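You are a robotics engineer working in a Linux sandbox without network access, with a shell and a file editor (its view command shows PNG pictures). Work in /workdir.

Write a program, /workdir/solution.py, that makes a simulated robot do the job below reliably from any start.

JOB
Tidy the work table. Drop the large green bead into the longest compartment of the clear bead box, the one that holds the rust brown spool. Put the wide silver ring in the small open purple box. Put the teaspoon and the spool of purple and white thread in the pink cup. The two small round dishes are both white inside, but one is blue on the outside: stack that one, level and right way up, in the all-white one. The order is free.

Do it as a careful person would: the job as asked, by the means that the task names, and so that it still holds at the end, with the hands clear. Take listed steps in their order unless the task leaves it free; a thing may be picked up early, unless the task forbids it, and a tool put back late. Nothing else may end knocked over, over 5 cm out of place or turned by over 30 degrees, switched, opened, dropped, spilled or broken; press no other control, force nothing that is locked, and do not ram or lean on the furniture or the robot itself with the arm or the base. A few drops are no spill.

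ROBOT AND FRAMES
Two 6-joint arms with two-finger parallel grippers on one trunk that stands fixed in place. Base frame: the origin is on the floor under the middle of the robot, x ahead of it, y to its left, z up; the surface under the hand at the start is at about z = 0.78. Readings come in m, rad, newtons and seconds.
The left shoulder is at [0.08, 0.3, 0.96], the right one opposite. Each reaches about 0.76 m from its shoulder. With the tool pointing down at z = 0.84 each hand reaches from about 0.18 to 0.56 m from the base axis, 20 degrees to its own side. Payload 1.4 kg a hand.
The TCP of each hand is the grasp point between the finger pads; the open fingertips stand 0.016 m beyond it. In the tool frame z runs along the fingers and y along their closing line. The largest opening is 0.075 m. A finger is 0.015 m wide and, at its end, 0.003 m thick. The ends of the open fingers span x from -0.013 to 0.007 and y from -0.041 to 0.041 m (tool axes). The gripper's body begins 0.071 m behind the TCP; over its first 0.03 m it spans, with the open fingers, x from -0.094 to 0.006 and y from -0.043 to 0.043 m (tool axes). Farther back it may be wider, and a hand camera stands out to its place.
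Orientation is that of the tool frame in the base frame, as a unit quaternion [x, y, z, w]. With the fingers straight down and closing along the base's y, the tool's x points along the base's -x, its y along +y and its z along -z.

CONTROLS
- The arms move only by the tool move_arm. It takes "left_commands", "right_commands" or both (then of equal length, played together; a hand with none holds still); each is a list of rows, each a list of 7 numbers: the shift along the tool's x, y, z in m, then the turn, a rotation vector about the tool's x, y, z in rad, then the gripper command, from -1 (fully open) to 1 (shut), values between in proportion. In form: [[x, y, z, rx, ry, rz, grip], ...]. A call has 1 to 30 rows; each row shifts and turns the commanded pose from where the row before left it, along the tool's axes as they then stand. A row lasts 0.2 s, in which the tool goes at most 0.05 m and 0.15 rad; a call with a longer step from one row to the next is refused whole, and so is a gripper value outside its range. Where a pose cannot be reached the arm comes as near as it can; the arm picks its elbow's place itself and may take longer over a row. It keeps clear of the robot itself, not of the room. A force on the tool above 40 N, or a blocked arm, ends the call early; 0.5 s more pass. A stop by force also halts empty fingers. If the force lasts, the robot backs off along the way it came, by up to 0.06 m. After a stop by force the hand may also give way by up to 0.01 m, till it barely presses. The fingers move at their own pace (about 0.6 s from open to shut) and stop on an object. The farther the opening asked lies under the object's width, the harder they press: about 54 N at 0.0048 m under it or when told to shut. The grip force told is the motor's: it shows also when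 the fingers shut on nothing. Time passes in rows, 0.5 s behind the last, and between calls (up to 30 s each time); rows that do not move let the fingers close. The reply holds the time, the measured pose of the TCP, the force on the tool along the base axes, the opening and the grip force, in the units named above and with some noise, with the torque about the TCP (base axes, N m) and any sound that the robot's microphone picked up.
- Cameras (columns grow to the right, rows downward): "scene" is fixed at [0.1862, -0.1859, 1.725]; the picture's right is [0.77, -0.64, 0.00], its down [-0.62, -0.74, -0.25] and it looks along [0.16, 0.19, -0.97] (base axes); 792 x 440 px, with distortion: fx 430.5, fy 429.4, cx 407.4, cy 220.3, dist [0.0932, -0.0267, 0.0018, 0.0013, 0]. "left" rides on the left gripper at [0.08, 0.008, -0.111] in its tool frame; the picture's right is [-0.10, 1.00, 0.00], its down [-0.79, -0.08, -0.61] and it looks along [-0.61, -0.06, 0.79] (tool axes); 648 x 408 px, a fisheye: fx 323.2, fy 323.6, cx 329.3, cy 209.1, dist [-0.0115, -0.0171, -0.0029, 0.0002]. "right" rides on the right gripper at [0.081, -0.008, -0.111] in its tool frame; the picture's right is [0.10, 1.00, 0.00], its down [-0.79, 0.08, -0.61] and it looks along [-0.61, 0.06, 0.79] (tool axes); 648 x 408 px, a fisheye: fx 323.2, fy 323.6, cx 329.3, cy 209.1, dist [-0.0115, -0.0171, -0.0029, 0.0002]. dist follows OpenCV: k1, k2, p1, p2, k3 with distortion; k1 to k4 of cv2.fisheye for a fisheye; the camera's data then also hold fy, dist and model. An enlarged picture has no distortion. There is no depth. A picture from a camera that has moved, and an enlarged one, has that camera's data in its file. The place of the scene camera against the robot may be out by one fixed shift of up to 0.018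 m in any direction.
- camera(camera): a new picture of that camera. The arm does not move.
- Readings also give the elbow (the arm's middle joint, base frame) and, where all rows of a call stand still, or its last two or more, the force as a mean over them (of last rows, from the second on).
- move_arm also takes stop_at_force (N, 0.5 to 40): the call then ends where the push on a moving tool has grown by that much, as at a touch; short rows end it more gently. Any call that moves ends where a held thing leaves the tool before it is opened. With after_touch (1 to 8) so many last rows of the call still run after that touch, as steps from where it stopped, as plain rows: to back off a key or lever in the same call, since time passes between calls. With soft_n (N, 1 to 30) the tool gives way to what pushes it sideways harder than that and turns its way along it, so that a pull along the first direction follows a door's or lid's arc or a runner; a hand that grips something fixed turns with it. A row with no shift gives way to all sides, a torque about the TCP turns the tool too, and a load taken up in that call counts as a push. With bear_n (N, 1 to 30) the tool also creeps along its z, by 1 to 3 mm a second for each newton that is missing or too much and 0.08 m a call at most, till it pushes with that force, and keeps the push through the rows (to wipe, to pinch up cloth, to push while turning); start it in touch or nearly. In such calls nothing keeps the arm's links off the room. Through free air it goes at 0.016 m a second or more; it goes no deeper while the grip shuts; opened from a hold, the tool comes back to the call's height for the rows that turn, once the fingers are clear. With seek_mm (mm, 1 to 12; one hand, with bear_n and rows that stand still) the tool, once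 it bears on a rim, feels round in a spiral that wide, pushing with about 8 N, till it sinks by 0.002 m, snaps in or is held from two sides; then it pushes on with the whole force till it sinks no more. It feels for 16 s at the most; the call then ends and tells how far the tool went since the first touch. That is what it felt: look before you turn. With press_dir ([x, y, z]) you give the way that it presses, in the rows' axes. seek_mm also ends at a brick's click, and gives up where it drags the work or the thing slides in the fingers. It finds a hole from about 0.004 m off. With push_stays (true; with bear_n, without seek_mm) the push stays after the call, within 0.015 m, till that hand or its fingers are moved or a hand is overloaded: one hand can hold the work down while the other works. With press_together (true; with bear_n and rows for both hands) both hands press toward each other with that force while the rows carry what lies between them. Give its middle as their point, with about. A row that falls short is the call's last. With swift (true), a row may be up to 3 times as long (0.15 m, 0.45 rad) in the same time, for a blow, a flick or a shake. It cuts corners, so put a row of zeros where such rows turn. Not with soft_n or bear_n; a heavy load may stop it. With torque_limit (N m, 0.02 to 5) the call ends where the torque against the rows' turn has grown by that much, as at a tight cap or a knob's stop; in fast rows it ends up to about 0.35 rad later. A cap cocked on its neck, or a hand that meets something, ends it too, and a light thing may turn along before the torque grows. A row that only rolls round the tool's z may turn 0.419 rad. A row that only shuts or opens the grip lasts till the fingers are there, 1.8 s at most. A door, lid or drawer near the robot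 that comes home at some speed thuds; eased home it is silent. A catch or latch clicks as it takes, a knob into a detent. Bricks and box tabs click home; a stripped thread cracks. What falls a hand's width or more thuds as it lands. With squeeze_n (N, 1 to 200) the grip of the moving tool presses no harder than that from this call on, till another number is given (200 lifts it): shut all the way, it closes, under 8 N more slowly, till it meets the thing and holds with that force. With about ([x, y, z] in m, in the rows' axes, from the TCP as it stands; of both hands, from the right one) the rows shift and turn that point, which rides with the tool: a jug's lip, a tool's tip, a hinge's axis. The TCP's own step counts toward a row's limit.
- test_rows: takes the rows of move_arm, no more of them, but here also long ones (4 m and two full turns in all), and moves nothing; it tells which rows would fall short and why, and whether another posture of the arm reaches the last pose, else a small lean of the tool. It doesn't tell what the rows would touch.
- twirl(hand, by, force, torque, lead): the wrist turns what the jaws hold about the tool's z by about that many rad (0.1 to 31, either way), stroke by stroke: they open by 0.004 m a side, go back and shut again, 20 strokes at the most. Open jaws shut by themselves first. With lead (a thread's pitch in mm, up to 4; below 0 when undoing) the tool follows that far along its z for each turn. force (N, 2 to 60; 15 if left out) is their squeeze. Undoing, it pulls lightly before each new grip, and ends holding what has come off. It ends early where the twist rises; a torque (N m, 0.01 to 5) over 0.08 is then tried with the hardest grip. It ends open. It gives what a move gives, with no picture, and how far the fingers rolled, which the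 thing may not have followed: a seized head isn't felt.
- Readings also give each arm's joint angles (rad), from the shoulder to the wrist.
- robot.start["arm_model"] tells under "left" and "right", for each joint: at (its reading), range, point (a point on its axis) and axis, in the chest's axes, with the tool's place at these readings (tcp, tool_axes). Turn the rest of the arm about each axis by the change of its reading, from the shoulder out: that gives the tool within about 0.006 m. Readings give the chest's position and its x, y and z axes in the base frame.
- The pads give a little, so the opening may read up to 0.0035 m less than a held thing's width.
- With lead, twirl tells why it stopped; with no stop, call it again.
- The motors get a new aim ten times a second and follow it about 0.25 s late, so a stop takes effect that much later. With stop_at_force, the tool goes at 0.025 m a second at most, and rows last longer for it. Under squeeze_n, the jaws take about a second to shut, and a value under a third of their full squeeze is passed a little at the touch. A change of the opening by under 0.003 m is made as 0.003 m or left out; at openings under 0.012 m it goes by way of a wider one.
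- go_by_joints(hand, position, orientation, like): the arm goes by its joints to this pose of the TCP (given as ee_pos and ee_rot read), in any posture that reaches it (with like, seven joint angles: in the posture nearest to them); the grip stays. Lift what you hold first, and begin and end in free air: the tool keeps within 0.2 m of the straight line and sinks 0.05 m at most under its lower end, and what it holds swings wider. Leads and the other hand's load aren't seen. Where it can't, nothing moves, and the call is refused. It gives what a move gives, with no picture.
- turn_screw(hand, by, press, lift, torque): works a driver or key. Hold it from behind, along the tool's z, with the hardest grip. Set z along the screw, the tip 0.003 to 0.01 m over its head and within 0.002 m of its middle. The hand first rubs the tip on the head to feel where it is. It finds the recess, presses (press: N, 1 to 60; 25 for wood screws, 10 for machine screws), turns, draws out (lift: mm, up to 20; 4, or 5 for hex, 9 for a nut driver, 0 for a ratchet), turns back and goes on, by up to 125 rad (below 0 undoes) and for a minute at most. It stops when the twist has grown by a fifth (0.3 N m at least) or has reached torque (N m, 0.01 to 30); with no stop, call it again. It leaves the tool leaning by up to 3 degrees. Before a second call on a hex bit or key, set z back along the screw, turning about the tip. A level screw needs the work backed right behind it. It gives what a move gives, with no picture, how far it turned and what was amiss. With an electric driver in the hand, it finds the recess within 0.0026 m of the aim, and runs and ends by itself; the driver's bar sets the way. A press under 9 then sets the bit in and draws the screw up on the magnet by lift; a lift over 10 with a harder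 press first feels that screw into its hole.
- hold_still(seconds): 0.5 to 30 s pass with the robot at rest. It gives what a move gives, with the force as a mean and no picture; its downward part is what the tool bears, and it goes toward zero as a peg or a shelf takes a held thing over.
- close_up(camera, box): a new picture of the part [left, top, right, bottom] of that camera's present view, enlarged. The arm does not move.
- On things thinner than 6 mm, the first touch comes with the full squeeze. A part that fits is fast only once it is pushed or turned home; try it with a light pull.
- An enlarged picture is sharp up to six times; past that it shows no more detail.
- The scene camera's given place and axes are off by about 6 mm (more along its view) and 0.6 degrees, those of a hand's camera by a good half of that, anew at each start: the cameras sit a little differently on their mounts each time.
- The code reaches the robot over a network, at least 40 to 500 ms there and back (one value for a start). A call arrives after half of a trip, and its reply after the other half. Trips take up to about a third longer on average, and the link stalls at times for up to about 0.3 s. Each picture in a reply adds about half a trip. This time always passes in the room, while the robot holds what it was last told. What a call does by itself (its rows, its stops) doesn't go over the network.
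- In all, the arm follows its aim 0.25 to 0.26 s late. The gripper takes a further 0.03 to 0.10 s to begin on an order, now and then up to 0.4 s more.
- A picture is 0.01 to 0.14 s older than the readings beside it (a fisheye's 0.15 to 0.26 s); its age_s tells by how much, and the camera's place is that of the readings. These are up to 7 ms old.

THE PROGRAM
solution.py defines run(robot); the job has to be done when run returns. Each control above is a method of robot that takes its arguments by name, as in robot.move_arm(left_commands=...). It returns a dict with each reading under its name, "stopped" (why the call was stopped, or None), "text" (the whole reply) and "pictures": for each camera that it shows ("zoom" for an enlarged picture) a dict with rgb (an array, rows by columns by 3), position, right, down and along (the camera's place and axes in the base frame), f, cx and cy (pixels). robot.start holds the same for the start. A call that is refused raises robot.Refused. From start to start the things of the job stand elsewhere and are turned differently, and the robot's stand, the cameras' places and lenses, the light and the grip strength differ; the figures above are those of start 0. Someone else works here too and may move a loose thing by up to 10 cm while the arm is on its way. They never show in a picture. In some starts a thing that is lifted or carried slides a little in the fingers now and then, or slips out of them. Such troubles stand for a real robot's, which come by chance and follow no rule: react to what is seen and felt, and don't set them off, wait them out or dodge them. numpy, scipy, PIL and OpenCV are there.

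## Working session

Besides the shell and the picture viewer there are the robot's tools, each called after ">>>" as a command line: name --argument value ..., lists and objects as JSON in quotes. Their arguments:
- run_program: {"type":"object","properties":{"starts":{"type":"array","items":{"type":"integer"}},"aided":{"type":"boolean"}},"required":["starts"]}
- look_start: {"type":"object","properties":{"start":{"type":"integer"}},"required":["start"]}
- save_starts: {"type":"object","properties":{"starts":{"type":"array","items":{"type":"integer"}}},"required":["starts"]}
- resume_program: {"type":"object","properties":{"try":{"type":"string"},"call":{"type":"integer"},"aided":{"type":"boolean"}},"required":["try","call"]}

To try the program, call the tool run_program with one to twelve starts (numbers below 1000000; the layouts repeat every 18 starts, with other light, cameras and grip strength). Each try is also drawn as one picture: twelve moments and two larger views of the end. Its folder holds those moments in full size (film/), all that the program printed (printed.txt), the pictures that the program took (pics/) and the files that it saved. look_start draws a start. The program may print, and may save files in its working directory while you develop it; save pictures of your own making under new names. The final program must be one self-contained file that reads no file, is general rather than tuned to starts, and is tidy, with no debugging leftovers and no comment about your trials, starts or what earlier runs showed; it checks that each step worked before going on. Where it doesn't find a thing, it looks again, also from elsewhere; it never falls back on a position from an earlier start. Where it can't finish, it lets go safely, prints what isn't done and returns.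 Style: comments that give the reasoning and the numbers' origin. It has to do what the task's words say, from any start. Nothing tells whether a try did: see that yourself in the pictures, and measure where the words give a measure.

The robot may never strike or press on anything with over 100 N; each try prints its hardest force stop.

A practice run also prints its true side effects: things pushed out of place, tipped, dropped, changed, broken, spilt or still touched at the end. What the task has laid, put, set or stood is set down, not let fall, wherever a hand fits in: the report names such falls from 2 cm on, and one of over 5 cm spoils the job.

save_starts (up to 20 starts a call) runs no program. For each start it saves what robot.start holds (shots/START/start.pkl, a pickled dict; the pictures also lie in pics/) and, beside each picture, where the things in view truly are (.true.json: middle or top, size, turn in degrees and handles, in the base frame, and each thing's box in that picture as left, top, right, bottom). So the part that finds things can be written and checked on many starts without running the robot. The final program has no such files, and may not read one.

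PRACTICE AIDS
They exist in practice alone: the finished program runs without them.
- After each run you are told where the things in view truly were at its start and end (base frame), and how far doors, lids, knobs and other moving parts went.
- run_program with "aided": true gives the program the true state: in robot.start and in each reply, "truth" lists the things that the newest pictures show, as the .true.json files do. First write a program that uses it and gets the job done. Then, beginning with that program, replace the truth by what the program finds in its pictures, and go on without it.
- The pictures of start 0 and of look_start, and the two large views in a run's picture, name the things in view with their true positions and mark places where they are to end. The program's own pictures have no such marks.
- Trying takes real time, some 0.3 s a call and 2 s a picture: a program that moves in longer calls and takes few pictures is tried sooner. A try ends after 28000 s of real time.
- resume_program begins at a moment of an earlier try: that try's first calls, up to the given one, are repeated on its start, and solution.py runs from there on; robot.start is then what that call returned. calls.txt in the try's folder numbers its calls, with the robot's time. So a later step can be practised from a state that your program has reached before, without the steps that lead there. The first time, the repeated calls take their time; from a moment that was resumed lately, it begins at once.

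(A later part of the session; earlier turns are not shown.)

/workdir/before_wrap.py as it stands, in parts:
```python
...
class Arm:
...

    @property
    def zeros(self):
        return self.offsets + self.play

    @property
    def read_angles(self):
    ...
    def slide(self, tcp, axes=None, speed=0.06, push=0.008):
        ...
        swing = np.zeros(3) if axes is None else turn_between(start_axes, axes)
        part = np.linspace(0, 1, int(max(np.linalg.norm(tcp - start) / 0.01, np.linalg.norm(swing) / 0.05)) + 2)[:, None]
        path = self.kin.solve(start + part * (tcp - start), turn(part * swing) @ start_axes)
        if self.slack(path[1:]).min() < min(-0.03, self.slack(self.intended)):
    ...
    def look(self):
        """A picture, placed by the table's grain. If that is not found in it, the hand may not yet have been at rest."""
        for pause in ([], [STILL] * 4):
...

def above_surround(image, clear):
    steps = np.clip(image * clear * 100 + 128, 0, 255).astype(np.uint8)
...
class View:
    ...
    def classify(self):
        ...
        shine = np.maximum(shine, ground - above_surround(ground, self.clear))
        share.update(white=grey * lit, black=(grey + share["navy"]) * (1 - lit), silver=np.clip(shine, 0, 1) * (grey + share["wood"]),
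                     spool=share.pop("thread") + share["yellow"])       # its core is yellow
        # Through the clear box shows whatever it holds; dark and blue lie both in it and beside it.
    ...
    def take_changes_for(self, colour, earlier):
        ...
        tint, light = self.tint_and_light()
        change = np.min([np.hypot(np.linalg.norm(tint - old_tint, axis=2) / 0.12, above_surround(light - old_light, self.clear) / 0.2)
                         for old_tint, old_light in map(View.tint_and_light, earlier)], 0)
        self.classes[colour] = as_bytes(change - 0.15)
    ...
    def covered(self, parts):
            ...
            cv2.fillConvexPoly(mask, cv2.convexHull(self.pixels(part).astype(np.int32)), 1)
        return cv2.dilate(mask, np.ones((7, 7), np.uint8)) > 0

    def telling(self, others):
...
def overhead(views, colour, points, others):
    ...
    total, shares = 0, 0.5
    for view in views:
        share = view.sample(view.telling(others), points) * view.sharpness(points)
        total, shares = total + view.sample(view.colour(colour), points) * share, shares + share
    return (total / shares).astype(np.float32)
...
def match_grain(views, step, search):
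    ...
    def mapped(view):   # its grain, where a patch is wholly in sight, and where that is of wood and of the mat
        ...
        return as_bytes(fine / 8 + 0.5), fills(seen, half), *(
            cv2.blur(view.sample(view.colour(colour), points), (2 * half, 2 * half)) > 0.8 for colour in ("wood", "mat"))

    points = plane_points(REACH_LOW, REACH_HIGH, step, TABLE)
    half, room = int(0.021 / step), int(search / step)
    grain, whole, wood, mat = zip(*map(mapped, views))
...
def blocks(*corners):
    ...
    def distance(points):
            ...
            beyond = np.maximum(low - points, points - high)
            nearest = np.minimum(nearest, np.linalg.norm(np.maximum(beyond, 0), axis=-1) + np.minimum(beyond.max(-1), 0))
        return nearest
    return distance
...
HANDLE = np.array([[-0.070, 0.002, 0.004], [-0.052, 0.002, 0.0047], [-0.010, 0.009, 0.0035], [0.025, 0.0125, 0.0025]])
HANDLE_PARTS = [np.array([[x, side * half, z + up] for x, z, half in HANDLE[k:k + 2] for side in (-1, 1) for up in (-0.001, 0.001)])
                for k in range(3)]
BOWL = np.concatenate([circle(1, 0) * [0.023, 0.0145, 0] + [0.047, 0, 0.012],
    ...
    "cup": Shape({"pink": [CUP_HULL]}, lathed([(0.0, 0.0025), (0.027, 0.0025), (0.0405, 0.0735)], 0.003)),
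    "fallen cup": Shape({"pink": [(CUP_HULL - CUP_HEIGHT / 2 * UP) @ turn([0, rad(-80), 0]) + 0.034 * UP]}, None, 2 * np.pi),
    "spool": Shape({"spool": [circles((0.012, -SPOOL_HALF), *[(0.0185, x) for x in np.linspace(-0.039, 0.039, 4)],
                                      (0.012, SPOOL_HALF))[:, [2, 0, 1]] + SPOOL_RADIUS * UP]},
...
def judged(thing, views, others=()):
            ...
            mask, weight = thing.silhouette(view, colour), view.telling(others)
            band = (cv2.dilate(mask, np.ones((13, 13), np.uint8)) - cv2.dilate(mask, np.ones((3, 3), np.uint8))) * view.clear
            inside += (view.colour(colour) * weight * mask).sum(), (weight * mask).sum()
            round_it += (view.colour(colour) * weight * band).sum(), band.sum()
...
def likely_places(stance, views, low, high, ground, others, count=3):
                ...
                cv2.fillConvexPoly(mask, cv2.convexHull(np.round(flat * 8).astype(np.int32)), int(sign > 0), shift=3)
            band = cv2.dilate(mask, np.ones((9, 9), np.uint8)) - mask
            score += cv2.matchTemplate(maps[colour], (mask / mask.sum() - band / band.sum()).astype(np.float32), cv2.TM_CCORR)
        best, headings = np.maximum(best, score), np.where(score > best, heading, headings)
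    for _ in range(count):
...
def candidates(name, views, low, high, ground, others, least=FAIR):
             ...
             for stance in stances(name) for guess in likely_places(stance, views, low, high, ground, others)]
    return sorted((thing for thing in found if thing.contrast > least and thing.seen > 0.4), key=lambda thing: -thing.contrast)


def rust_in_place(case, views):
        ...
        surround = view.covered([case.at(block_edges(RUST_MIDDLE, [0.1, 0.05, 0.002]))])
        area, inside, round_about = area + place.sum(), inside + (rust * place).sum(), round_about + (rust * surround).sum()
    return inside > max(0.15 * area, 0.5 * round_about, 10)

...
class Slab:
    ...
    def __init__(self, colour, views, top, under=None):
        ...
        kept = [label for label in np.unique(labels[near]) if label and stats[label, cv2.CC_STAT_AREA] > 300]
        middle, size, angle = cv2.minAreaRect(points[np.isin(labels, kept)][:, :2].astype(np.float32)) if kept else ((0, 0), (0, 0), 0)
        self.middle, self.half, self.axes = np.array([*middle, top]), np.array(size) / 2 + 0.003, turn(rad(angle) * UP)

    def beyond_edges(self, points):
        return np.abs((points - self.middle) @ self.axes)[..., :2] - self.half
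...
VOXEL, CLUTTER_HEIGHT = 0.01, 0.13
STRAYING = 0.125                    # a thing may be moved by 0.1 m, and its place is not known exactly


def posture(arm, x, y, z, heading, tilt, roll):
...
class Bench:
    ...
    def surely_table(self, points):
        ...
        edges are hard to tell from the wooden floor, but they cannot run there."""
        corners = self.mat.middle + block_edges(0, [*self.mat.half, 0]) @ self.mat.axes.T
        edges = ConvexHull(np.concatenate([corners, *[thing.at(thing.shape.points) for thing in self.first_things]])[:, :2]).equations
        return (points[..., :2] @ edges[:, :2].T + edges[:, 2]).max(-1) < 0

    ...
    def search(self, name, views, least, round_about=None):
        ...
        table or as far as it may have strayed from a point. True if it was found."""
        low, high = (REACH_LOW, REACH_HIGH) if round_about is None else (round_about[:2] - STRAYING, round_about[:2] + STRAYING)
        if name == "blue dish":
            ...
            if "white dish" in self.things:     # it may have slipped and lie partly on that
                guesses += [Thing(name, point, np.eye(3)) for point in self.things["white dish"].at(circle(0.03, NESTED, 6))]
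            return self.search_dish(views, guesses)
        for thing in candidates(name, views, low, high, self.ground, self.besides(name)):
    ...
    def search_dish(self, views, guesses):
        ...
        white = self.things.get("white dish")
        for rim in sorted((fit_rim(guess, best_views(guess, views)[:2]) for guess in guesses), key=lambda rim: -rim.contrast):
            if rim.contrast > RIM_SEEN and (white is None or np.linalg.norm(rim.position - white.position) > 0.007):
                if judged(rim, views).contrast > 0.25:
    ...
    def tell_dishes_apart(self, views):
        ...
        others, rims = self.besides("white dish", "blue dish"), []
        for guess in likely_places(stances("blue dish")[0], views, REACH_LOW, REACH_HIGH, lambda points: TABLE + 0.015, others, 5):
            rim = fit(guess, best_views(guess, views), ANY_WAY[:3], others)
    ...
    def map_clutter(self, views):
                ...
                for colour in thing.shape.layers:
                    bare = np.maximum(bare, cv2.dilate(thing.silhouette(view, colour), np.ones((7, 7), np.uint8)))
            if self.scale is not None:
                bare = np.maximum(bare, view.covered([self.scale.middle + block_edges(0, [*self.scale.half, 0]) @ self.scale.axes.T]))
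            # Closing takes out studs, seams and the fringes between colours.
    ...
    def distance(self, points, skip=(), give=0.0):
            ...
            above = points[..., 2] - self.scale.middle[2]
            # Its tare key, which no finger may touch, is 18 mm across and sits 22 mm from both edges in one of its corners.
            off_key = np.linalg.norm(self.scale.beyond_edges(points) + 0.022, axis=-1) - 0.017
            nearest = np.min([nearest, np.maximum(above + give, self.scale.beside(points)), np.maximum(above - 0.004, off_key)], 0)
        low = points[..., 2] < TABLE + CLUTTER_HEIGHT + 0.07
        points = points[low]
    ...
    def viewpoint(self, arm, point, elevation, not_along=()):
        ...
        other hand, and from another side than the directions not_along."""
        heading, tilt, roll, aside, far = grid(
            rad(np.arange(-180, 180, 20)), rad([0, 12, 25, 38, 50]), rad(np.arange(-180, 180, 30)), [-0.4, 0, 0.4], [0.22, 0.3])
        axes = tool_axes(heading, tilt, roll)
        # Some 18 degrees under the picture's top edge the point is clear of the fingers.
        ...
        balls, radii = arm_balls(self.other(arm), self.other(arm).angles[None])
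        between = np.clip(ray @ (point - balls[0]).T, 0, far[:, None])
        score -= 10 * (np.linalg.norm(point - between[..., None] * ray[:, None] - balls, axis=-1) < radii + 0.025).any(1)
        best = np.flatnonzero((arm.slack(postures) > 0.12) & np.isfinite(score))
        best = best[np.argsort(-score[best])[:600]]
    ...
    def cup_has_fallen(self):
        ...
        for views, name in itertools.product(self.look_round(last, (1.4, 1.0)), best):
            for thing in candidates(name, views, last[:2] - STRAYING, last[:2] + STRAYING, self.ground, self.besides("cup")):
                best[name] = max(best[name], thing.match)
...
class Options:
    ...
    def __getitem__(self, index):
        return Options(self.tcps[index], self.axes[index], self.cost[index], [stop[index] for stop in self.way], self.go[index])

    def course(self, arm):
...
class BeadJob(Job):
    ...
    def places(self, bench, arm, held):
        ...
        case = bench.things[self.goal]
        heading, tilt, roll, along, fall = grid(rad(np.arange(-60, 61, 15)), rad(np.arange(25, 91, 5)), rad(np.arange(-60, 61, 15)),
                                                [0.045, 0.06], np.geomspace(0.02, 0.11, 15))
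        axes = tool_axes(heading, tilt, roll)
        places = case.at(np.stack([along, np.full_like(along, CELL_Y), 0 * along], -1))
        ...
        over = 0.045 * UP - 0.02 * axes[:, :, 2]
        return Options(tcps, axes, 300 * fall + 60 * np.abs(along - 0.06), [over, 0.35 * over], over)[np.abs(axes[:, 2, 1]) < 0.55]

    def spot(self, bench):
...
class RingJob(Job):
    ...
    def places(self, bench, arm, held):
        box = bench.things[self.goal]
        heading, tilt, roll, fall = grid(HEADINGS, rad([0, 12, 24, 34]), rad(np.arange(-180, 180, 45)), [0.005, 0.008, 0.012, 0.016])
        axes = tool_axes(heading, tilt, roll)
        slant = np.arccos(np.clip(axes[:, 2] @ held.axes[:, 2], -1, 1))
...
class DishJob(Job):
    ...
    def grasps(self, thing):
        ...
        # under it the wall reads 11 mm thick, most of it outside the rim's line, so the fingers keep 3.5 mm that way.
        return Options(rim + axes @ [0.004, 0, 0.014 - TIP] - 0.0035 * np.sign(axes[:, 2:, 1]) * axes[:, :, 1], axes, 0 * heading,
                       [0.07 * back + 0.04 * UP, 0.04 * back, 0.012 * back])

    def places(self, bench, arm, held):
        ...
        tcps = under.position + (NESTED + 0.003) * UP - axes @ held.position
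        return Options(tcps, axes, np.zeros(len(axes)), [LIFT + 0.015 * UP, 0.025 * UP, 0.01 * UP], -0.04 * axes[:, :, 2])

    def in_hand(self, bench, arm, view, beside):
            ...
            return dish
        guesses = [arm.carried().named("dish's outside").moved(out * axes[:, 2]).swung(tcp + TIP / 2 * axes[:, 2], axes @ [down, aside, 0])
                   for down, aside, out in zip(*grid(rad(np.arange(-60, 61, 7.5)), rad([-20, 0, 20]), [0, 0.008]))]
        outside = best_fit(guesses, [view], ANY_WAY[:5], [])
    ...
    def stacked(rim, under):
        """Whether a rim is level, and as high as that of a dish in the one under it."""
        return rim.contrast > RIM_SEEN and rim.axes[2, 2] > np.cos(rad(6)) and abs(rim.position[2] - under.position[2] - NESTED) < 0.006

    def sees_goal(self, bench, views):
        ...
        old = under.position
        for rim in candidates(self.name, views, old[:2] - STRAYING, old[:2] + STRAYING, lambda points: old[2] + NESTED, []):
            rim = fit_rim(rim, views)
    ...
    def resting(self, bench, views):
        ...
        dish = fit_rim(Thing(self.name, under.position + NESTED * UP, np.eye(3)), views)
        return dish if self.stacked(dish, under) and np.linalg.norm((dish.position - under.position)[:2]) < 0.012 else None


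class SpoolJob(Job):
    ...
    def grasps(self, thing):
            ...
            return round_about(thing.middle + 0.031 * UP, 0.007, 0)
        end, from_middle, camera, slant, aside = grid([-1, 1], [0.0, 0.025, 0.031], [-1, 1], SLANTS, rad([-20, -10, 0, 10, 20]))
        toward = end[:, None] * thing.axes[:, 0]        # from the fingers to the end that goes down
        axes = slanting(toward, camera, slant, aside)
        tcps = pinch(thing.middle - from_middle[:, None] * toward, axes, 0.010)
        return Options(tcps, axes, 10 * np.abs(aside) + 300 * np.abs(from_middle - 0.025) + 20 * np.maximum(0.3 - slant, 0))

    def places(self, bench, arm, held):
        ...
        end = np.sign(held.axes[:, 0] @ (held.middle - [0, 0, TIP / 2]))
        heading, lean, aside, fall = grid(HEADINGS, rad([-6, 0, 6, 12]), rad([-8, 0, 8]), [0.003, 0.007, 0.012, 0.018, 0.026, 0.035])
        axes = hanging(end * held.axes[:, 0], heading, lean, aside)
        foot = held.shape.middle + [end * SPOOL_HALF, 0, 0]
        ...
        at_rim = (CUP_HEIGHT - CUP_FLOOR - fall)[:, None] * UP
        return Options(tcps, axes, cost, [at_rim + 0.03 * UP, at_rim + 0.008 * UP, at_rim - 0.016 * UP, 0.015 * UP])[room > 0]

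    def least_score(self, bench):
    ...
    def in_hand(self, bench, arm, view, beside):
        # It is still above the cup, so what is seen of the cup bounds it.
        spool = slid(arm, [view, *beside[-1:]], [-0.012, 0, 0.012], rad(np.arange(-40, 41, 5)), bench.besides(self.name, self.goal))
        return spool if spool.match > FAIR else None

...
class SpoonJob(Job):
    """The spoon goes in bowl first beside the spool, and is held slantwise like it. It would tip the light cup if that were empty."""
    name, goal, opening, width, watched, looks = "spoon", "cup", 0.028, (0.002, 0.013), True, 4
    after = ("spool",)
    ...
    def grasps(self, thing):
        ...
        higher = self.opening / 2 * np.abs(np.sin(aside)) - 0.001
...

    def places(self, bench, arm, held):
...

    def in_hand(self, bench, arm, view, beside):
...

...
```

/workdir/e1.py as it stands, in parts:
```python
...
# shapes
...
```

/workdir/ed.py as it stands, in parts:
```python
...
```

```bash
cd /workdir && cat > wrap_ed.py <<'EOF'
from ed import sub
A,B,C,D,E,F=['src/'+n for n in('a_base.py','b_view.py','c_things.py','d_bench.py','e_jobs.py','f_work.py')]
sub(A,'''        part = np.linspace(0, 1, int(max(np.linalg.norm(tcp - start) / 0.01, np.linalg.norm(swing) / 0.05)) + 2)[:, None]
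''','''        count = int(max(np.linalg.norm(tcp - start) / 0.01, np.linalg.norm(swing) / 0.05)) + 2
        part = np.linspace(0, 1, count)[:, None]
''')
sub(A,'''"""A picture, placed by the table's grain. If that is not found in it, the hand may not yet have been at rest."""''',
 '''"""A picture, placed by the table's grain. If that is not found in it, the hand may not have been at rest."""''')
sub(B,'''(1 - lit), silver=np.clip(shine, 0, 1) * (grey + share["wood"]),''','''(1 - lit),
                     silver=np.clip(shine, 0, 1) * (grey + share["wood"]),''')
sub(B,'''axis=2) / 0.12, above_surround(''','''axis=2) / 0.12,
                                  above_surround(''')
sub(B,'''> 0.8 for colour in ("wood", "mat"))''','''> 0.8
            for colour in ("wood", "mat"))''')
sub(C,'''            nearest = np.minimum(nearest, np.linalg.norm(np.maximum(beyond, 0), axis=-1) + np.minimum(beyond.max(-1), 0))
''','''            outside, inside = np.linalg.norm(np.maximum(beyond, 0), axis=-1), np.minimum(beyond.max(-1), 0)
            nearest = np.minimum(nearest, outside + inside)
''')
sub(C,'''for x, z, half in HANDLE[k:k + 2] for side in (-1, 1) for up in (-0.001, 0.001)])
                for k in range(3)]''','''for x, z, half in HANDLE[k:k + 2]
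                          for side in (-1, 1) for up in (-0.001, 0.001)]) for k in range(3)]''')
sub(C,'''+ 0.034 * UP]}, None, 2 * np.pi),''','''+ 0.034 * UP]},
                        None, 2 * np.pi),''')
sub(C,'''            band = (cv2.dilate(mask, np.ones((13, 13), np.uint8)) - cv2.dilate(mask, np.ones((3, 3), np.uint8))) * view.clear
''','''            band = (widened(mask, 6) - widened(mask, 1)) * view.clear
''')
sub(C,'''            band = cv2.dilate(mask, np.ones((9, 9), np.uint8)) - mask
            score += cv2.matchTemplate(maps[colour], (mask / mask.sum() - band / band.sum()).astype(np.float32), cv2.TM_CCORR)
''','''            band = widened(mask, 4) - mask
            template = (mask / mask.sum() - band / band.sum()).astype(np.float32)
            score += cv2.matchTemplate(maps[colour], template, cv2.TM_CCORR)
''')
sub(B,'''        return cv2.dilate(mask, np.ones((7, 7), np.uint8)) > 0
''','''        return widened(mask, 3) > 0
''')
sub(D,'''cv2.dilate(thing.silhouette(view, colour), np.ones((7, 7), np.uint8))''','''widened(thing.silhouette(view, colour), 3)''')
sub(B,'''def above_surround(''','''def widened(mask, pixels):
    return cv2.dilate(mask, np.ones((2 * pixels + 1, 2 * pixels + 1), np.uint8))


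def above_surround(''')
sub(C,'''thing.seen > 0.4), key=lambda thing: -thing.contrast)''','''thing.seen > 0.4),
                  key=lambda thing: -thing.contrast)''')
sub(C,'''        area, inside, round_about = area + place.sum(), inside + (rust * place).sum(), round_about + (rust * surround).sum()
''','''        area += place.sum()
        inside += (rust * place).sum()
        round_about += (rust * surround).sum()
''')
sub(C,'''        middle, size, angle = cv2.minAreaRect(points[np.isin(labels, kept)][:, :2].astype(np.float32)) if kept else ((0, 0), (0, 0), 0)
''','''        enclosed = points[np.isin(labels, kept)][:, :2].astype(np.float32)
        middle, size, angle = cv2.minAreaRect(enclosed) if kept else ((0, 0), (0, 0), 0)
''')
sub(D,'''        edges = ConvexHull(np.concatenate([corners, *[thing.at(thing.shape.points) for thing in self.first_things]])[:, :2]).equations
''','''        things = [thing.at(thing.shape.points) for thing in self.first_things]
        edges = ConvexHull(np.concatenate([corners, *things])[:, :2]).equations
''')
sub(D,'''(round_about[:2] - STRAYING, round_about[:2] + STRAYING)''','''strayed_from(round_about)''')
sub(D,'''last[:2] - STRAYING, last[:2] + STRAYING''','''*strayed_from(last)''')
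sub(E,'''old[:2] - STRAYING, old[:2] + STRAYING''','''*strayed_from(old)''')
sub(D,'''STRAYING = 0.125                    # a thing may be moved by 0.1 m, and its place is not known exactly

''','''

def strayed_from(point):
    """The corners of the area in which a thing may be: it may be moved by 0.1 m, and its place is not known exactly."""
    return point[:2] - 0.125, point[:2] + 0.125

''')
sub(D,'''                guesses += [Thing(name, point, np.eye(3)) for point in self.things["white dish"].at(circle(0.03, NESTED, 6))]
''','''                on_white = self.things["white dish"].at(circle(0.03, NESTED, 6))
                guesses += [Thing(name, point, np.eye(3)) for point in on_white]
''')
sub(D,'''        for rim in sorted((fit_rim(guess, best_views(guess, views)[:2]) for guess in guesses), key=lambda rim: -rim.contrast):
''','''        rims = [fit_rim(guess, best_views(guess, views)[:2]) for guess in guesses]
        for rim in sorted(rims, key=lambda rim: -rim.contrast):
''')
sub(D,'''REACH_LOW, REACH_HIGH, lambda points: TABLE + 0.015, others, 5):''','''REACH_LOW, REACH_HIGH,
                                   lambda points: TABLE + 0.015, others, 5):''')
sub(D,'''view.covered([self.scale.middle + block_edges(0, [*self.scale.half, 0]) @ self.scale.axes.T])''','''view.covered([self.scale.outline])''')
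sub(D,'''        corners = self.mat.middle + block_edges(0, [*self.mat.half, 0]) @ self.mat.axes.T
''','')
sub(D,'''[corners, *things]''','''[self.mat.outline, *things]''')
sub(C,'''    def beyond_edges(self, points):''','''    @property
    def outline(self):
        return self.middle + block_edges(0, [*self.half, 0]) @ self.axes.T

    def beyond_edges(self, points):''')
sub(D,'''is 18 mm across and sits 22 mm from both edges in one of its corners.''','''is 18 mm across and sits 22 mm from both edges in a corner.''')
sub(D,'''self.scale.beside(points)), np.maximum(above - 0.004, off_key)], 0)''','''self.scale.beside(points)),
                              np.maximum(above - 0.004, off_key)], 0)''')
sub(D,'''        heading, tilt, roll, aside, far = grid(
            rad(np.arange(-180, 180, 20)), rad([0, 12, 25, 38, 50]), rad(np.arange(-180, 180, 30)), [-0.4, 0, 0.4], [0.22, 0.3])
''','''        heading, tilt, roll, aside, far = grid(rad(np.arange(-180, 180, 20)), rad([0, 12, 25, 38, 50]),
                                               rad(np.arange(-180, 180, 30)), [-0.4, 0, 0.4], [0.22, 0.3])
''')
sub(D,'''        between = np.clip(ray @ (point - balls[0]).T, 0, far[:, None])
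        score -= 10 * (np.linalg.norm(point - between[..., None] * ray[:, None] - balls, axis=-1) < radii + 0.025).any(1)
''','''        on_sight_line = point - np.clip(ray @ (point - balls[0]).T, 0, far[:, None])[..., None] * ray[:, None]
        score -= 10 * (np.linalg.norm(on_sight_line - balls, axis=-1) < radii + 0.025).any(1)
''')
sub(E,'''self.cost[index], [stop[index] for stop in self.way], self.go[index])''','''self.cost[index],
                       [stop[index] for stop in self.way], self.go[index])''')
sub(E,'''rad(np.arange(25, 91, 5)), rad(np.arange(-60, 61, 15)),
                                                [0.045, 0.06],''','''rad(np.arange(25, 91, 5)),
                                                rad(np.arange(-60, 61, 15)), [0.045, 0.06],''')
sub(E,'''        return Options(tcps, axes, 300 * fall + 60 * np.abs(along - 0.06), [over, 0.35 * over], over)[np.abs(axes[:, 2, 1]) < 0.55]
''','''        side_by_side = np.abs(axes[:, 2, 1]) < 0.55     # the fingers close within 33 degrees of level
        return Options(tcps, axes, 300 * fall + 60 * np.abs(along - 0.06), [over, 0.35 * over], over)[side_by_side]
''')
sub(E,'''        for view in views:
            for thing in candidates(self.name, [view], floor[:2] - half, floor[:2] + half, lambda points: floor[2], [], 0.12):
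''','''        low, high = floor[:2] - half, floor[:2] + half
        for view in views:
            for thing in candidates(self.name, [view], low, high, lambda points: floor[2], [], 0.12):
''')
sub(E,'''rad(np.arange(-180, 180, 45)), [0.005, 0.008, 0.012, 0.016])''','''rad(np.arange(-180, 180, 45)),
                                         [0.005, 0.008, 0.012, 0.016])''')
sub(E,'''        return Options(rim + axes @ [0.004, 0, 0.014 - TIP] - 0.0035 * np.sign(axes[:, 2:, 1]) * axes[:, :, 1], axes, 0 * heading,
                       [0.07 * back + 0.04 * UP, 0.04 * back, 0.012 * back])
''','''        tcps = rim + axes @ [0.004, 0, 0.014 - TIP] - 0.0035 * np.sign(axes[:, 2:, 1]) * axes[:, :, 1]
        return Options(tcps, axes, 0 * heading, [0.07 * back + 0.04 * UP, 0.04 * back, 0.012 * back])
''')
sub(E,'''        return Options(tcps, axes, np.zeros(len(axes)), [LIFT + 0.015 * UP, 0.025 * UP, 0.01 * UP], -0.04 * axes[:, :, 2])
''','''        way = [LIFT + 0.015 * UP, 0.025 * UP, 0.01 * UP]
        return Options(tcps, axes, np.zeros(len(axes)), way, -0.04 * axes[:, :, 2])
''')
sub(E,'''        guesses = [arm.carried().named("dish's outside").moved(out * axes[:, 2]).swung(tcp + TIP / 2 * axes[:, 2], axes @ [down, aside, 0])
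''','''        as_taken, pads = arm.carried().named("dish's outside"), tcp + TIP / 2 * axes[:, 2]
        guesses = [as_taken.moved(out * axes[:, 2]).swung(pads, axes @ [down, aside, 0])
''')
sub(E,'''        return rim.contrast > RIM_SEEN and rim.axes[2, 2] > np.cos(rad(6)) and abs(rim.position[2] - under.position[2] - NESTED) < 0.006
''','''        return (rim.contrast > RIM_SEEN and rim.axes[2, 2] > np.cos(rad(6))
                and abs(rim.position[2] - under.position[2] - NESTED) < 0.006)
''')
sub(E,'''        return dish if self.stacked(dish, under) and np.linalg.norm((dish.position - under.position)[:2]) < 0.012 else None
''','''        centred = np.linalg.norm((dish.position - under.position)[:2]) < 0.012
        return dish if centred and self.stacked(dish, under) else None
''')
sub(E,'''[-1, 1], SLANTS, rad([-20, -10, 0, 10, 20]))''','''[-1, 1], SLANTS,
                                                      rad([-20, -10, 0, 10, 20]))''')
sub(E,'''        return Options(tcps, axes, 10 * np.abs(aside) + 300 * np.abs(from_middle - 0.025) + 20 * np.maximum(0.3 - slant, 0))
''','''        cost = 10 * np.abs(aside) + 300 * np.abs(from_middle - 0.025) + 20 * np.maximum(0.3 - slant, 0)
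        return Options(tcps, axes, cost)
''')
sub(E,'''rad([-8, 0, 8]), [0.003, 0.007, 0.012, 0.018, 0.026, 0.035])''','''rad([-8, 0, 8]),
                                          [0.003, 0.007, 0.012, 0.018, 0.026, 0.035])''')
sub(E,'''        return Options(tcps, axes, cost, [at_rim + 0.03 * UP, at_rim + 0.008 * UP, at_rim - 0.016 * UP, 0.015 * UP])[room > 0]
''','''        way = [at_rim + 0.03 * UP, at_rim + 0.008 * UP, at_rim - 0.016 * UP, 0.015 * UP]
        return Options(tcps, axes, cost, way)[room > 0]
''')
sub(E,'''rad(np.arange(-40, 41, 5)), bench.besides(self.name, self.goal))''','''rad(np.arange(-40, 41, 5)),
                     bench.besides(self.name, self.goal))''')
sub(E,'''and is held slantwise like it. It would tip the light cup if that were empty."""''','''and is held slantwise like it.
    It would tip the light cup if that were empty."""''')
sub(E,'''        return Options(pinch(points, axes, 0.005) + higher[:, None] * UP, axes, 25 * np.abs(aside) - 150 * along + 20 * np.maximum(0.1 - slant, 0))
''','''        cost = 25 * np.abs(aside) - 150 * along + 20 * np.maximum(0.1 - slant, 0)
        return Options(pinch(points, axes, 0.005) + higher[:, None] * UP, axes, cost)
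''')
sub(E,'''radius[:, None] * outward, cup.position[2] + CUP_FLOOR + fall)''','''radius[:, None] * outward,
                       cup.position[2] + CUP_FLOOR + fall)''')
sub(E,'''        cost = 400 * fall + 3 * (side < 0) + 500 * (leans + np.maximum(leans + SPOOL_RADIUS - radius + 0.06 * np.tan(side * lean), 0))
''','''        pushed = np.maximum(leans + SPOOL_RADIUS - radius + 0.06 * np.tan(side * lean), 0)
        cost = 400 * fall + 3 * (side < 0) + 500 * (leans + pushed)
''')
sub(E,'''        out = (CUP_INSIDE[1] - 0.005 - ((tcps + axes @ held.at(self.POINT) - cup.position) * outward).sum(1))[:, None] * outward
''','''        off_middle = ((tcps + axes @ held.at(self.POINT) - cup.position) * outward).sum(1)
        out = (CUP_INSIDE[1] - 0.005 - off_middle)[:, None] * outward
''')
sub(E,'''0.025 * back, over, at_rim + 0.008 * UP + out,''','''0.025 * back, over,
               at_rim + 0.008 * UP + out,''')
sub(E,'''rad(np.arange(-45, 46, 2.5)), bench.besides(self.name))''','''rad(np.arange(-45, 46, 2.5)),
                     bench.besides(self.name))''')
sub(E,'''        for heading, lean, back in zip(*grid(rad(np.arange(-180, 180, 7.5)), rad(np.arange(0, 41, 4)), [-0.018, 0.0, 0.018])):
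''','''        leanings = grid(rad(np.arange(-180, 180, 7.5)), rad(np.arange(0, 41, 4)), [-0.018, 0.0, 0.018])
        for heading, lean, back in zip(*leanings):
''')
sub(E,'''which should not rule out the place that was planned for it.''','''which should not rule out the planned place.''')
sub(F,'''            if bench.in_sight(job.name, views) and all(apart(before[name], bench.things[name]) < 0.01 for name in before):
''','''            if bench.in_sight(job.name, views) and all(apart(before[key], bench.things[key]) < 0.01 for key in before):
''')
sub(F,'''"""Add a view of the watching hand to its earlier ones. It has not moved, so bare metal shows as what has changed."""''','''"""Add a view of the watching hand to its earlier ones. It has not moved, so bare metal shows as a change."""''')
sub(F,'''        if np.linalg.norm(place.tcps + place.way[stop] - arm.pose[0]) > 0.03 or np.linalg.norm(turn_between(arm.pose[1], place.axes)) > 0.6:
            return None
        if not arm.advance(place.tcps + place.way[stop], place.axes):
''','''        tcp = place.tcps + place.way[stop]
        if np.linalg.norm(tcp - arm.pose[0]) > 0.03 or np.linalg.norm(turn_between(arm.pose[1], place.axes)) > 0.6:
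            return None                 # too far to go there straight
        if not arm.advance(tcp, place.axes):
''')
sub(F,'''        if place is not None and all(arm.advance(place.tcps + offset, place.axes, 0.04) for offset in place.way[job.looks:]):
''','''        if place and all(arm.advance(place.tcps + offset, place.axes, 0.04) for offset in place.way[job.looks:]):
''')
sub(F,'''by the watching hand's view or else by looks from two or three sides."""''','''by the watching hand's view or by looks from two or three sides."""''')
sub(F,'''"""Up to five goes at one job, given what was amiss with it before. Returns what still is, or None once it is seen to be done."""''','''"""Up to five goes at one job, given what was amiss with it before.
    Returns what still is, or None once it is seen to be done."""''')
EOF
python3 wrap_ed.py && ./build.sh && awk 'length>120{print FNR": "$0}' solution.py; python3 unused.py | grep -v ^arg; grep -n STRAYING solution.py; cp solution.py after_wrap.py; cp clean_032.py solution.py; diff before_wrap.py after_wrap.py | grep -c '^>'
```

```text
2178 solution.py
1607:                                                 rad(np.arange(-60, 61, 15)), [0.045, 0.06], np.geomspace(0.02, 0.11, 15))
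def run 2162
longest 121 0
117
```

```bash
cd /workdir && python3 - <<'EOF'
from ed import sub
sub('src/e_jobs.py','''        heading, tilt, roll, along, fall = grid(rad(np.arange(-60, 61, 15)), rad(np.arange(25, 91, 5)),
                                                 rad(np.arange(-60, 61, 15)), [0.045, 0.06], np.geomspace(0.02, 0.11, 15))
'''.replace('                                                 rad','                                                rad'),'''        either_way = rad(np.arange(-60, 61, 15))
        heading, tilt, roll, along, fall = grid(either_way, rad(np.arange(25, 91, 5)), either_way,
                                                [0.045, 0.06], np.geomspace(0.02, 0.11, 15))
''')
EOF
./build.sh && awk 'length>120{print FNR": "$0}' solution.py; diff before_wrap.py solution.py | grep '^[<>]' | cut -c1-150 | head -230; python3 t47.py | tail -3
```

```text
2179 solution.py
<         part = np.linspace(0, 1, int(max(np.linalg.norm(tcp - start) / 0.01, np.linalg.norm(swing) / 0.05)) + 2)[:, None]
>         count = int(max(np.linalg.norm(tcp - start) / 0.01, np.linalg.norm(swing) / 0.05)) + 2
>         part = np.linspace(0, 1, count)[:, None]
<         """A picture, placed by the table's grain. If that is not found in it, the hand may not yet have been at rest."""
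>         """A picture, placed by the table's grain. If that is not found in it, the hand may not have been at rest."""
> def widened(mask, pixels):
>     return cv2.dilate(mask, np.ones((2 * pixels + 1, 2 * pixels + 1), np.uint8))
> 
> 
<         share.update(white=grey * lit, black=(grey + share["navy"]) * (1 - lit), silver=np.clip(shine, 0, 1) * (grey + share["wood"]),
>         share.update(white=grey * lit, black=(grey + share["navy"]) * (1 - lit),
>                      silver=np.clip(shine, 0, 1) * (grey + share["wood"]),
<         change = np.min([np.hypot(np.linalg.norm(tint - old_tint, axis=2) / 0.12, above_surround(light - old_light, self.clear) / 0.2)
>         change = np.min([np.hypot(np.linalg.norm(tint - old_tint, axis=2) / 0.12,
>                                   above_surround(light - old_light, self.clear) / 0.2)
<         return cv2.dilate(mask, np.ones((7, 7), np.uint8)) > 0
>         return widened(mask, 3) > 0
<             cv2.blur(view.sample(view.colour(colour), points), (2 * half, 2 * half)) > 0.8 for colour in ("wood", "mat"))
>             cv2.blur(view.sample(view.colour(colour), points), (2 * half, 2 * half)) > 0.8
>             for colour in ("wood", "mat"))
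<             nearest = np.minimum(nearest, np.linalg.norm(np.maximum(beyond, 0), axis=-1) + np.minimum(beyond.max(-1), 0))
>             outside, inside = np.linalg.norm(np.maximum(beyond, 0), axis=-1), np.minimum(beyond.max(-1), 0)
>             nearest = np.minimum(nearest, outside + inside)
< HANDLE_PARTS = [np.array([[x, side * half, z + up] for x, z, half in HANDLE[k:k + 2] for side in (-1, 1) for up in (-0.001, 0.001)])
<                 for k in range(3)]
> HANDLE_PARTS = [np.array([[x, side * half, z + up] for x, z, half in HANDLE[k:k + 2]
>                           for side in (-1, 1) for up in (-0.001, 0.001)]) for k in range(3)]
<     "fallen cup": Shape({"pink": [(CUP_HULL - CUP_HEIGHT / 2 * UP) @ turn([0, rad(-80), 0]) + 0.034 * UP]}, None, 2 * np.pi),
>     "fallen cup": Shape({"pink": [(CUP_HULL - CUP_HEIGHT / 2 * UP) @ turn([0, rad(-80), 0]) + 0.034 * UP]},
>                         None, 2 * np.pi),
<             band = (cv2.dilate(mask, np.ones((13, 13), np.uint8)) - cv2.dilate(mask, np.ones((3, 3), np.uint8))) * view.clear
>             band = (widened(mask, 6) - widened(mask, 1)) * view.clear
<             band = cv2.dilate(mask, np.ones((9, 9), np.uint8)) - mask
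<             score += cv2.matchTemplate(maps[colour], (mask / mask.sum() - band / band.sum()).astype(np.float32), cv2.TM_CCORR)
>             band = widened(mask, 4) - mask
>             template = (mask / mask.sum() - band / band.sum()).astype(np.float32)
>             score += cv2.matchTemplate(maps[colour], template, cv2.TM_CCORR)
<     return sorted((thing for thing in found if thing.contrast > least and thing.seen > 0.4), key=lambda thing: -thing.contrast)
>     return sorted((thing for thing in found if thing.contrast > least and thing.seen > 0.4),
>                   key=lambda thing: -thing.contrast)
<         area, inside, round_about = area + place.sum(), inside + (rust * place).sum(), round_about + (rust * surround).sum()
>         area += place.sum()
>         inside += (rust * place).sum()
>         round_about += (rust * surround).sum()
<         middle, size, angle = cv2.minAreaRect(points[np.isin(labels, kept)][:, :2].astype(np.float32)) if kept else ((0, 0), (0, 0), 0)
>         enclosed = points[np.isin(labels, kept)][:, :2].astype(np.float32)
>         middle, size, angle = cv2.minAreaRect(enclosed) if kept else ((0, 0), (0, 0), 0)
>     @property
>     def outline(self):
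>         return self.middle + block_edges(0, [*self.half, 0]) @ self.axes.T
> 
< STRAYING = 0.125                    # a thing may be moved by 0.1 m, and its place is not known exactly
> 
> 
> def strayed_from(point):
>     """The corners of the area in which a thing may be: it may be moved by 0.1 m, and its place is not known exactly."""
>     return point[:2] - 0.125, point[:2] + 0.125
<         corners = self.mat.middle + block_edges(0, [*self.mat.half, 0]) @ self.mat.axes.T
<         edges = ConvexHull(np.concatenate([corners, *[thing.at(thing.shape.points) for thing in self.first_things]])[:, :2]).equations
>         things = [thing.at(thing.shape.points) for thing in self.first_things]
>         edges = ConvexHull(np.concatenate([self.mat.outline, *things])[:, :2]).equations
<         low, high = (REACH_LOW, REACH_HIGH) if round_about is None else (round_about[:2] - STRAYING, round_about[:2] + STRAYING)
>         low, high = (REACH_LOW, REACH_HIGH) if round_about is None else strayed_from(round_about)
<                 guesses += [Thing(name, point, np.eye(3)) for point in self.things["white dish"].at(circle(0.03, NESTED, 6))]
>                 on_white = self.things["white dish"].at(circle(0.03, NESTED, 6))
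>                 guesses += [Thing(name, point, np.eye(3)) for point in on_white]
<         for rim in sorted((fit_rim(guess, best_views(guess, views)[:2]) for guess in guesses), key=lambda rim: -rim.contrast):
>         rims = [fit_rim(guess, best_views(guess, views)[:2]) for guess in guesses]
>         for rim in sorted(rims, key=lambda rim: -rim.contrast):
<         for guess in likely_places(stances("blue dish")[0], views, REACH_LOW, REACH_HIGH, lambda points: TABLE + 0.015, others, 5):
>         for guess in likely_places(stances("blue dish")[0], views, REACH_LOW, REACH_HIGH,
>                                    lambda points: TABLE + 0.015, others, 5):
<                     bare = np.maximum(bare, cv2.dilate(thing.silhouette(view, colour), np.ones((7, 7), np.uint8)))
>                     bare = np.maximum(bare, widened(thing.silhouette(view, colour), 3))
<                 bare = np.maximum(bare, view.covered([self.scale.middle + block_edges(0, [*self.scale.half, 0]) @ self.scale.axes.T]))
>                 bare = np.maximum(bare, view.covered([self.scale.outline]))
<             # Its tare key, which no finger may touch, is 18 mm across and sits 22 mm from both edges in one of its corners.
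>             # Its tare key, which no finger may touch, is 18 mm across and sits 22 mm from both edges in a corner.
<             nearest = np.min([nearest, np.maximum(above + give, self.scale.beside(points)), np.maximum(above - 0.004, off_key)], 0)
>             nearest = np.min([nearest, np.maximum(above + give, self.scale.beside(points)),
>                               np.maximum(above - 0.004, off_key)], 0)
<         heading, tilt, roll, aside, far = grid(
<             rad(np.arange(-180, 180, 20)), rad([0, 12, 25, 38, 50]), rad(np.arange(-180, 180, 30)), [-0.4, 0, 0.4], [0.22, 0.3])
>         heading, tilt, roll, aside, far = grid(rad(np.arange(-180, 180, 20)), rad([0, 12, 25, 38, 50]),
>                                                rad(np.arange(-180, 180, 30)), [-0.4, 0, 0.4], [0.22, 0.3])
<         between = np.clip(ray @ (point - balls[0]).T, 0, far[:, None])
<         score -= 10 * (np.linalg.norm(point - between[..., None] * ray[:, None] - balls, axis=-1) < radii + 0.025).any(1)
>         on_sight_line = point - np.clip(ray @ (point - balls[0]).T, 0, far[:, None])[..., None] * ray[:, None]
>         score -= 10 * (np.linalg.norm(on_sight_line - balls, axis=-1) < radii + 0.025).any(1)
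<             for thing in candidates(name, views, last[:2] - STRAYING, last[:2] + STRAYING, self.ground, self.besides("cup")):
>             for thing in candidates(name, views, *strayed_from(last), self.ground, self.besides("cup")):
<         return Options(self.tcps[index], self.axes[index], self.cost[index], [stop[index] for stop in self.way], self.go[index])
>         return Options(self.tcps[index], self.axes[index], self.cost[index],
>                        [stop[index] for stop in self.way], self.go[index])
<         heading, tilt, roll, along, fall = grid(rad(np.arange(-60, 61, 15)), rad(np.arange(25, 91, 5)), rad(np.arange(-60, 61, 15)),
>         either_way = rad(np.arange(-60, 61, 15))
>         heading, tilt, roll, along, fall = grid(either_way, rad(np.arange(25, 91, 5)), either_way,
<         return Options(tcps, axes, 300 * fall + 60 * np.abs(along - 0.06), [over, 0.35 * over], over)[np.abs(axes[:, 2, 1]) < 0.55]
>         side_by_side = np.abs(axes[:, 2, 1]) < 0.55     # the fingers close within 33 degrees of level
>         return Options(tcps, axes, 300 * fall + 60 * np.abs(along - 0.06), [over, 0.35 * over], over)[side_by_side]
>         low, high = floor[:2] - half, floor[:2] + half
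<             for thing in candidates(self.name, [view], floor[:2] - half, floor[:2] + half, lambda points: floor[2], [], 0.12):
>             for thing in candidates(self.name, [view], low, high, lambda points: floor[2], [], 0.12):
<         heading, tilt, roll, fall = grid(HEADINGS, rad([0, 12, 24, 34]), rad(np.arange(-180, 180, 45)), [0.005, 0.008, 0.012, 0.016])
>         heading, tilt, roll, fall = grid(HEADINGS, rad([0, 12, 24, 34]), rad(np.arange(-180, 180, 45)),
>                                          [0.005, 0.008, 0.012, 0.016])
<         return Options(rim + axes @ [0.004, 0, 0.014 - TIP] - 0.0035 * np.sign(axes[:, 2:, 1]) * axes[:, :, 1], axes, 0 * heading,
<                        [0.07 * back + 0.04 * UP, 0.04 * back, 0.012 * back])
>         tcps = rim + axes @ [0.004, 0, 0.014 - TIP] - 0.0035 * np.sign(axes[:, 2:, 1]) * axes[:, :, 1]
>         return Options(tcps, axes, 0 * heading, [0.07 * back + 0.04 * UP, 0.04 * back, 0.012 * back])
<         return Options(tcps, axes, np.zeros(len(axes)), [LIFT + 0.015 * UP, 0.025 * UP, 0.01 * UP], -0.04 * axes[:, :, 2])
>         way = [LIFT + 0.015 * UP, 0.025 * UP, 0.01 * UP]
>         return Options(tcps, axes, np.zeros(len(axes)), way, -0.04 * axes[:, :, 2])
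<         guesses = [arm.carried().named("dish's outside").moved(out * axes[:, 2]).swung(tcp + TIP / 2 * axes[:, 2], axes @ [down, aside, 0])
>         as_taken, pads = arm.carried().named("dish's outside"), tcp + TIP / 2 * axes[:, 2]
>         guesses = [as_taken.moved(out * axes[:, 2]).swung(pads, axes @ [down, aside, 0])
<         return rim.contrast > RIM_SEEN and rim.axes[2, 2] > np.cos(rad(6)) and abs(rim.position[2] - under.position[2] - NESTED) < 0.006
>         return (rim.contrast > RIM_SEEN and rim.axes[2, 2] > np.cos(rad(6))
>                 and abs(rim.position[2] - under.position[2] - NESTED) < 0.006)
<         for rim in candidates(self.name, views, old[:2] - STRAYING, old[:2] + STRAYING, lambda points: old[2] + NESTED, []):
>         for rim in candidates(self.name, views, *strayed_from(old), lambda points: old[2] + NESTED, []):
<         return dish if self.stacked(dish, under) and np.linalg.norm((dish.position - under.position)[:2]) < 0.012 else None
>         centred = np.linalg.norm((dish.position - under.position)[:2]) < 0.012
>         return dish if centred and self.stacked(dish, under) else None
<         end, from_middle, camera, slant, aside = grid([-1, 1], [0.0, 0.025, 0.031], [-1, 1], SLANTS, rad([-20, -10, 0, 10, 20]))
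>         end, from_middle, camera, slant, aside = grid([-1, 1], [0.0, 0.025, 0.031], [-1, 1], SLANTS,
>                                                       rad([-20, -10, 0, 10, 20]))
<         return Options(tcps, axes, 10 * np.abs(aside) + 300 * np.abs(from_middle - 0.025) + 20 * np.maximum(0.3 - slant, 0))
>         cost = 10 * np.abs(aside) + 300 * np.abs(from_middle - 0.025) + 20 * np.maximum(0.3 - slant, 0)
>         return Options(tcps, axes, cost)
<         heading, lean, aside, fall = grid(HEADINGS, rad([-6, 0, 6, 12]), rad([-8, 0, 8]), [0.003, 0.007, 0.012, 0.018, 0.026, 0.035])
>         heading, lean, aside, fall = grid(HEADINGS, rad([-6, 0, 6, 12]), rad([-8, 0, 8]),
>                                           [0.003, 0.007, 0.012, 0.018, 0.026, 0.035])
<         return Options(tcps, axes, cost, [at_rim + 0.03 * UP, at_rim + 0.008 * UP, at_rim - 0.016 * UP, 0.015 * UP])[room > 0]
>         way = [at_rim + 0.03 * UP, at_rim + 0.008 * UP, at_rim - 0.016 * UP, 0.015 * UP]
>         return Options(tcps, axes, cost, way)[room > 0]
<         spool = slid(arm, [view, *beside[-1:]], [-0.012, 0, 0.012], rad(np.arange(-40, 41, 5)), bench.besides(self.name, self.goal))
>         spool = slid(arm, [view, *beside[-1:]], [-0.012, 0, 0.012], rad(np.arange(-40, 41, 5)),
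>                      bench.besides(self.name, self.goal))
<     """The spoon goes in bowl first beside the spool, and is held slantwise like it. It would tip the light cup if that were empty."""
>     """The spoon goes in bowl first beside the spool, and is held slantwise like it.
>     It would tip the light cup if that were empty."""
<         return Options(pinch(points, axes, 0.005) + higher[:, None] * UP, axes, 25 * np.abs(aside) - 150 * along + 20 * np.maximum(0.1 - slant, 0))
>         cost = 25 * np.abs(aside) - 150 * along + 20 * np.maximum(0.1 - slant, 0)
>         return Options(pinch(points, axes, 0.005) + higher[:, None] * UP, axes, cost)
<         tcps = lowered(held, axes, np.array([0.047, 0, 0.007]), cup.position + radius[:, None] * outward, cup.position[2] + CUP_FLOOR + fall)
>         tcps = lowered(held, axes, np.array([0.047, 0, 0.007]), cup.position + radius[:, None] * outward,
>                        cup.position[2] + CUP_FLOOR + fall)
<         cost = 400 * fall + 3 * (side < 0) + 500 * (leans + np.maximum(leans + SPOOL_RADIUS - radius + 0.06 * np.tan(side * lean), 0))
>         pushed = np.maximum(leans + SPOOL_RADIUS - radius + 0.06 * np.tan(side * lean), 0)
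>         cost = 400 * fall + 3 * (side < 0) + 500 * (leans + pushed)
<         out = (CUP_INSIDE[1] - 0.005 - ((tcps + axes @ held.at(self.POINT) - cup.position) * outward).sum(1))[:, None] * outward
>         off_middle = ((tcps + axes @ held.at(self.POINT) - cup.position) * outward).sum(1)
>         out = (CUP_INSIDE[1] - 0.005 - off_middle)[:, None] * outward
<         way = [over + 0.05 * back, over + 0.025 * back, over, at_rim + 0.008 * UP + out, at_rim - 0.002 * UP + 0.5 * out, 0.5 * at_rim]
>         way = [over + 0.05 * back, over + 0.025 * back, over,
>                at_rim + 0.008 * UP + out, at_rim - 0.002 * UP + 0.5 * out, 0.5 * at_rim]
<         spoon = slid(arm, beside[-1:], [-0.014, -0.007, 0, 0.007, 0.014], rad(np.arange(-45, 46, 2.5)), bench.besides(self.name))
>         spoon = slid(arm, beside[-1:], [-0.014, -0.007, 0, 0.007, 0.014], rad(np.arange(-45, 46, 2.5)),
>                      bench.besides(self.name))
<         for heading, lean, back in zip(*grid(rad(np.arange(-180, 180, 7.5)), rad(np.arange(0, 41, 4)), [-0.018, 0.0, 0.018])):
>         leanings = grid(rad(np.arange(-180, 180, 7.5)), rad(np.arange(0, 41, 4)), [-0.018, 0.0, 0.018])
>         for heading, lean, back in zip(*leanings):
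<     # A real hold is a millimetre or two off the planned one, which should not rule out the place that was planned for it.
>     # A real hold is a millimetre or two off the planned one, which should not rule out the planned place.
<             if bench.in_sight(job.name, views) and all(apart(before[name], bench.things[name]) < 0.01 for name in before):
>             if bench.in_sight(job.name, views) and all(apart(before[key], bench.things[key]) < 0.01 for key in before):
<     """Add a view of the watching hand to its earlier ones. It has not moved, so bare metal shows as what has changed."""
>     """Add a view of the watching hand to its earlier ones. It has not moved, so bare metal shows as a change."""
<         if np.linalg.norm(place.tcps + place.way[stop] - arm.pose[0]) > 0.03 or np.linalg.norm(turn_between(arm.pose[1], place.axes)) > 0.6:
<             return None
<         if not arm.advance(place.tcps + place.way[stop], place.axes):
>         tcp = place.tcps + place.way[stop]
>         if np.linalg.norm(tcp - arm.pose[0]) > 0.03 or np.linalg.norm(turn_between(arm.pose[1], place.axes)) > 0.6:
>             return None                 # too far to go there straight
>         if not arm.advance(tcp, place.axes):
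<         if place is not None and all(arm.advance(place.tcps + offset, place.axes, 0.04) for offset in place.way[job.looks:]):
>         if place and all(arm.advance(place.tcps + offset, place.axes, 0.04) for offset in place.way[job.looks:]):
<     """Whether the job's thing rests in its goal, by the watching hand's view or else by looks from two or three sides."""
>     """Whether the job's thing rests in its goal, by the watching hand's view or by looks from two or three sides."""
<     """Up to five goes at one job, given what was amiss with it before. Returns what still is, or None once it is seen to be done."""
>     """Up to five goes at one job, given what was amiss with it before.
>     Returns what still is, or None once it is seen to be done."""
59 1 -22.4 low 0.81 room [2.21 0.89 0.64 0.61 0.62 0.05] elbow 0.44 0.43
67 0 -16.6 low 0.802 room [2.18 0.88 0.74 0.68 0.52 0.06] elbow 0.54 0.53
67 1 -16.6 low 0.802 room [2.18 0.88 0.74 0.68 0.52 0.06] elbow 0.54 0.53
```

```bash
cd /workdir && cp -r src src_bak_037 && cp solution.py clean_037.py && cat > t49.py <<'EOF'
exec(open('off.py').read())
# exercise the rarely used paths after the tidy-up
B,V=replay('runs/036_start164',22,[52]); v=V[52]; B.arms[0].readings.update(v.readings); arm,_,h=v.held_own['blue dish']; arm.held=h; arm.play=v.play
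keep=RIM_SEEN; print(JOBS[2].in_hand(B,arm,v,[]).contrast); RIM_SEEN=2; print(JOBS[2].in_hand(B,arm,v,[])); RIM_SEEN=keep
B=parked_bench('runs/036_start164'); print(B.surely_table(np.array([[.5,0,.78],[.1,0,.78]])), B.scale.outline.shape)
EOF
python3 t49.py
```

```text
0.6083333333333333
None
[ True False] (16, 3)
```

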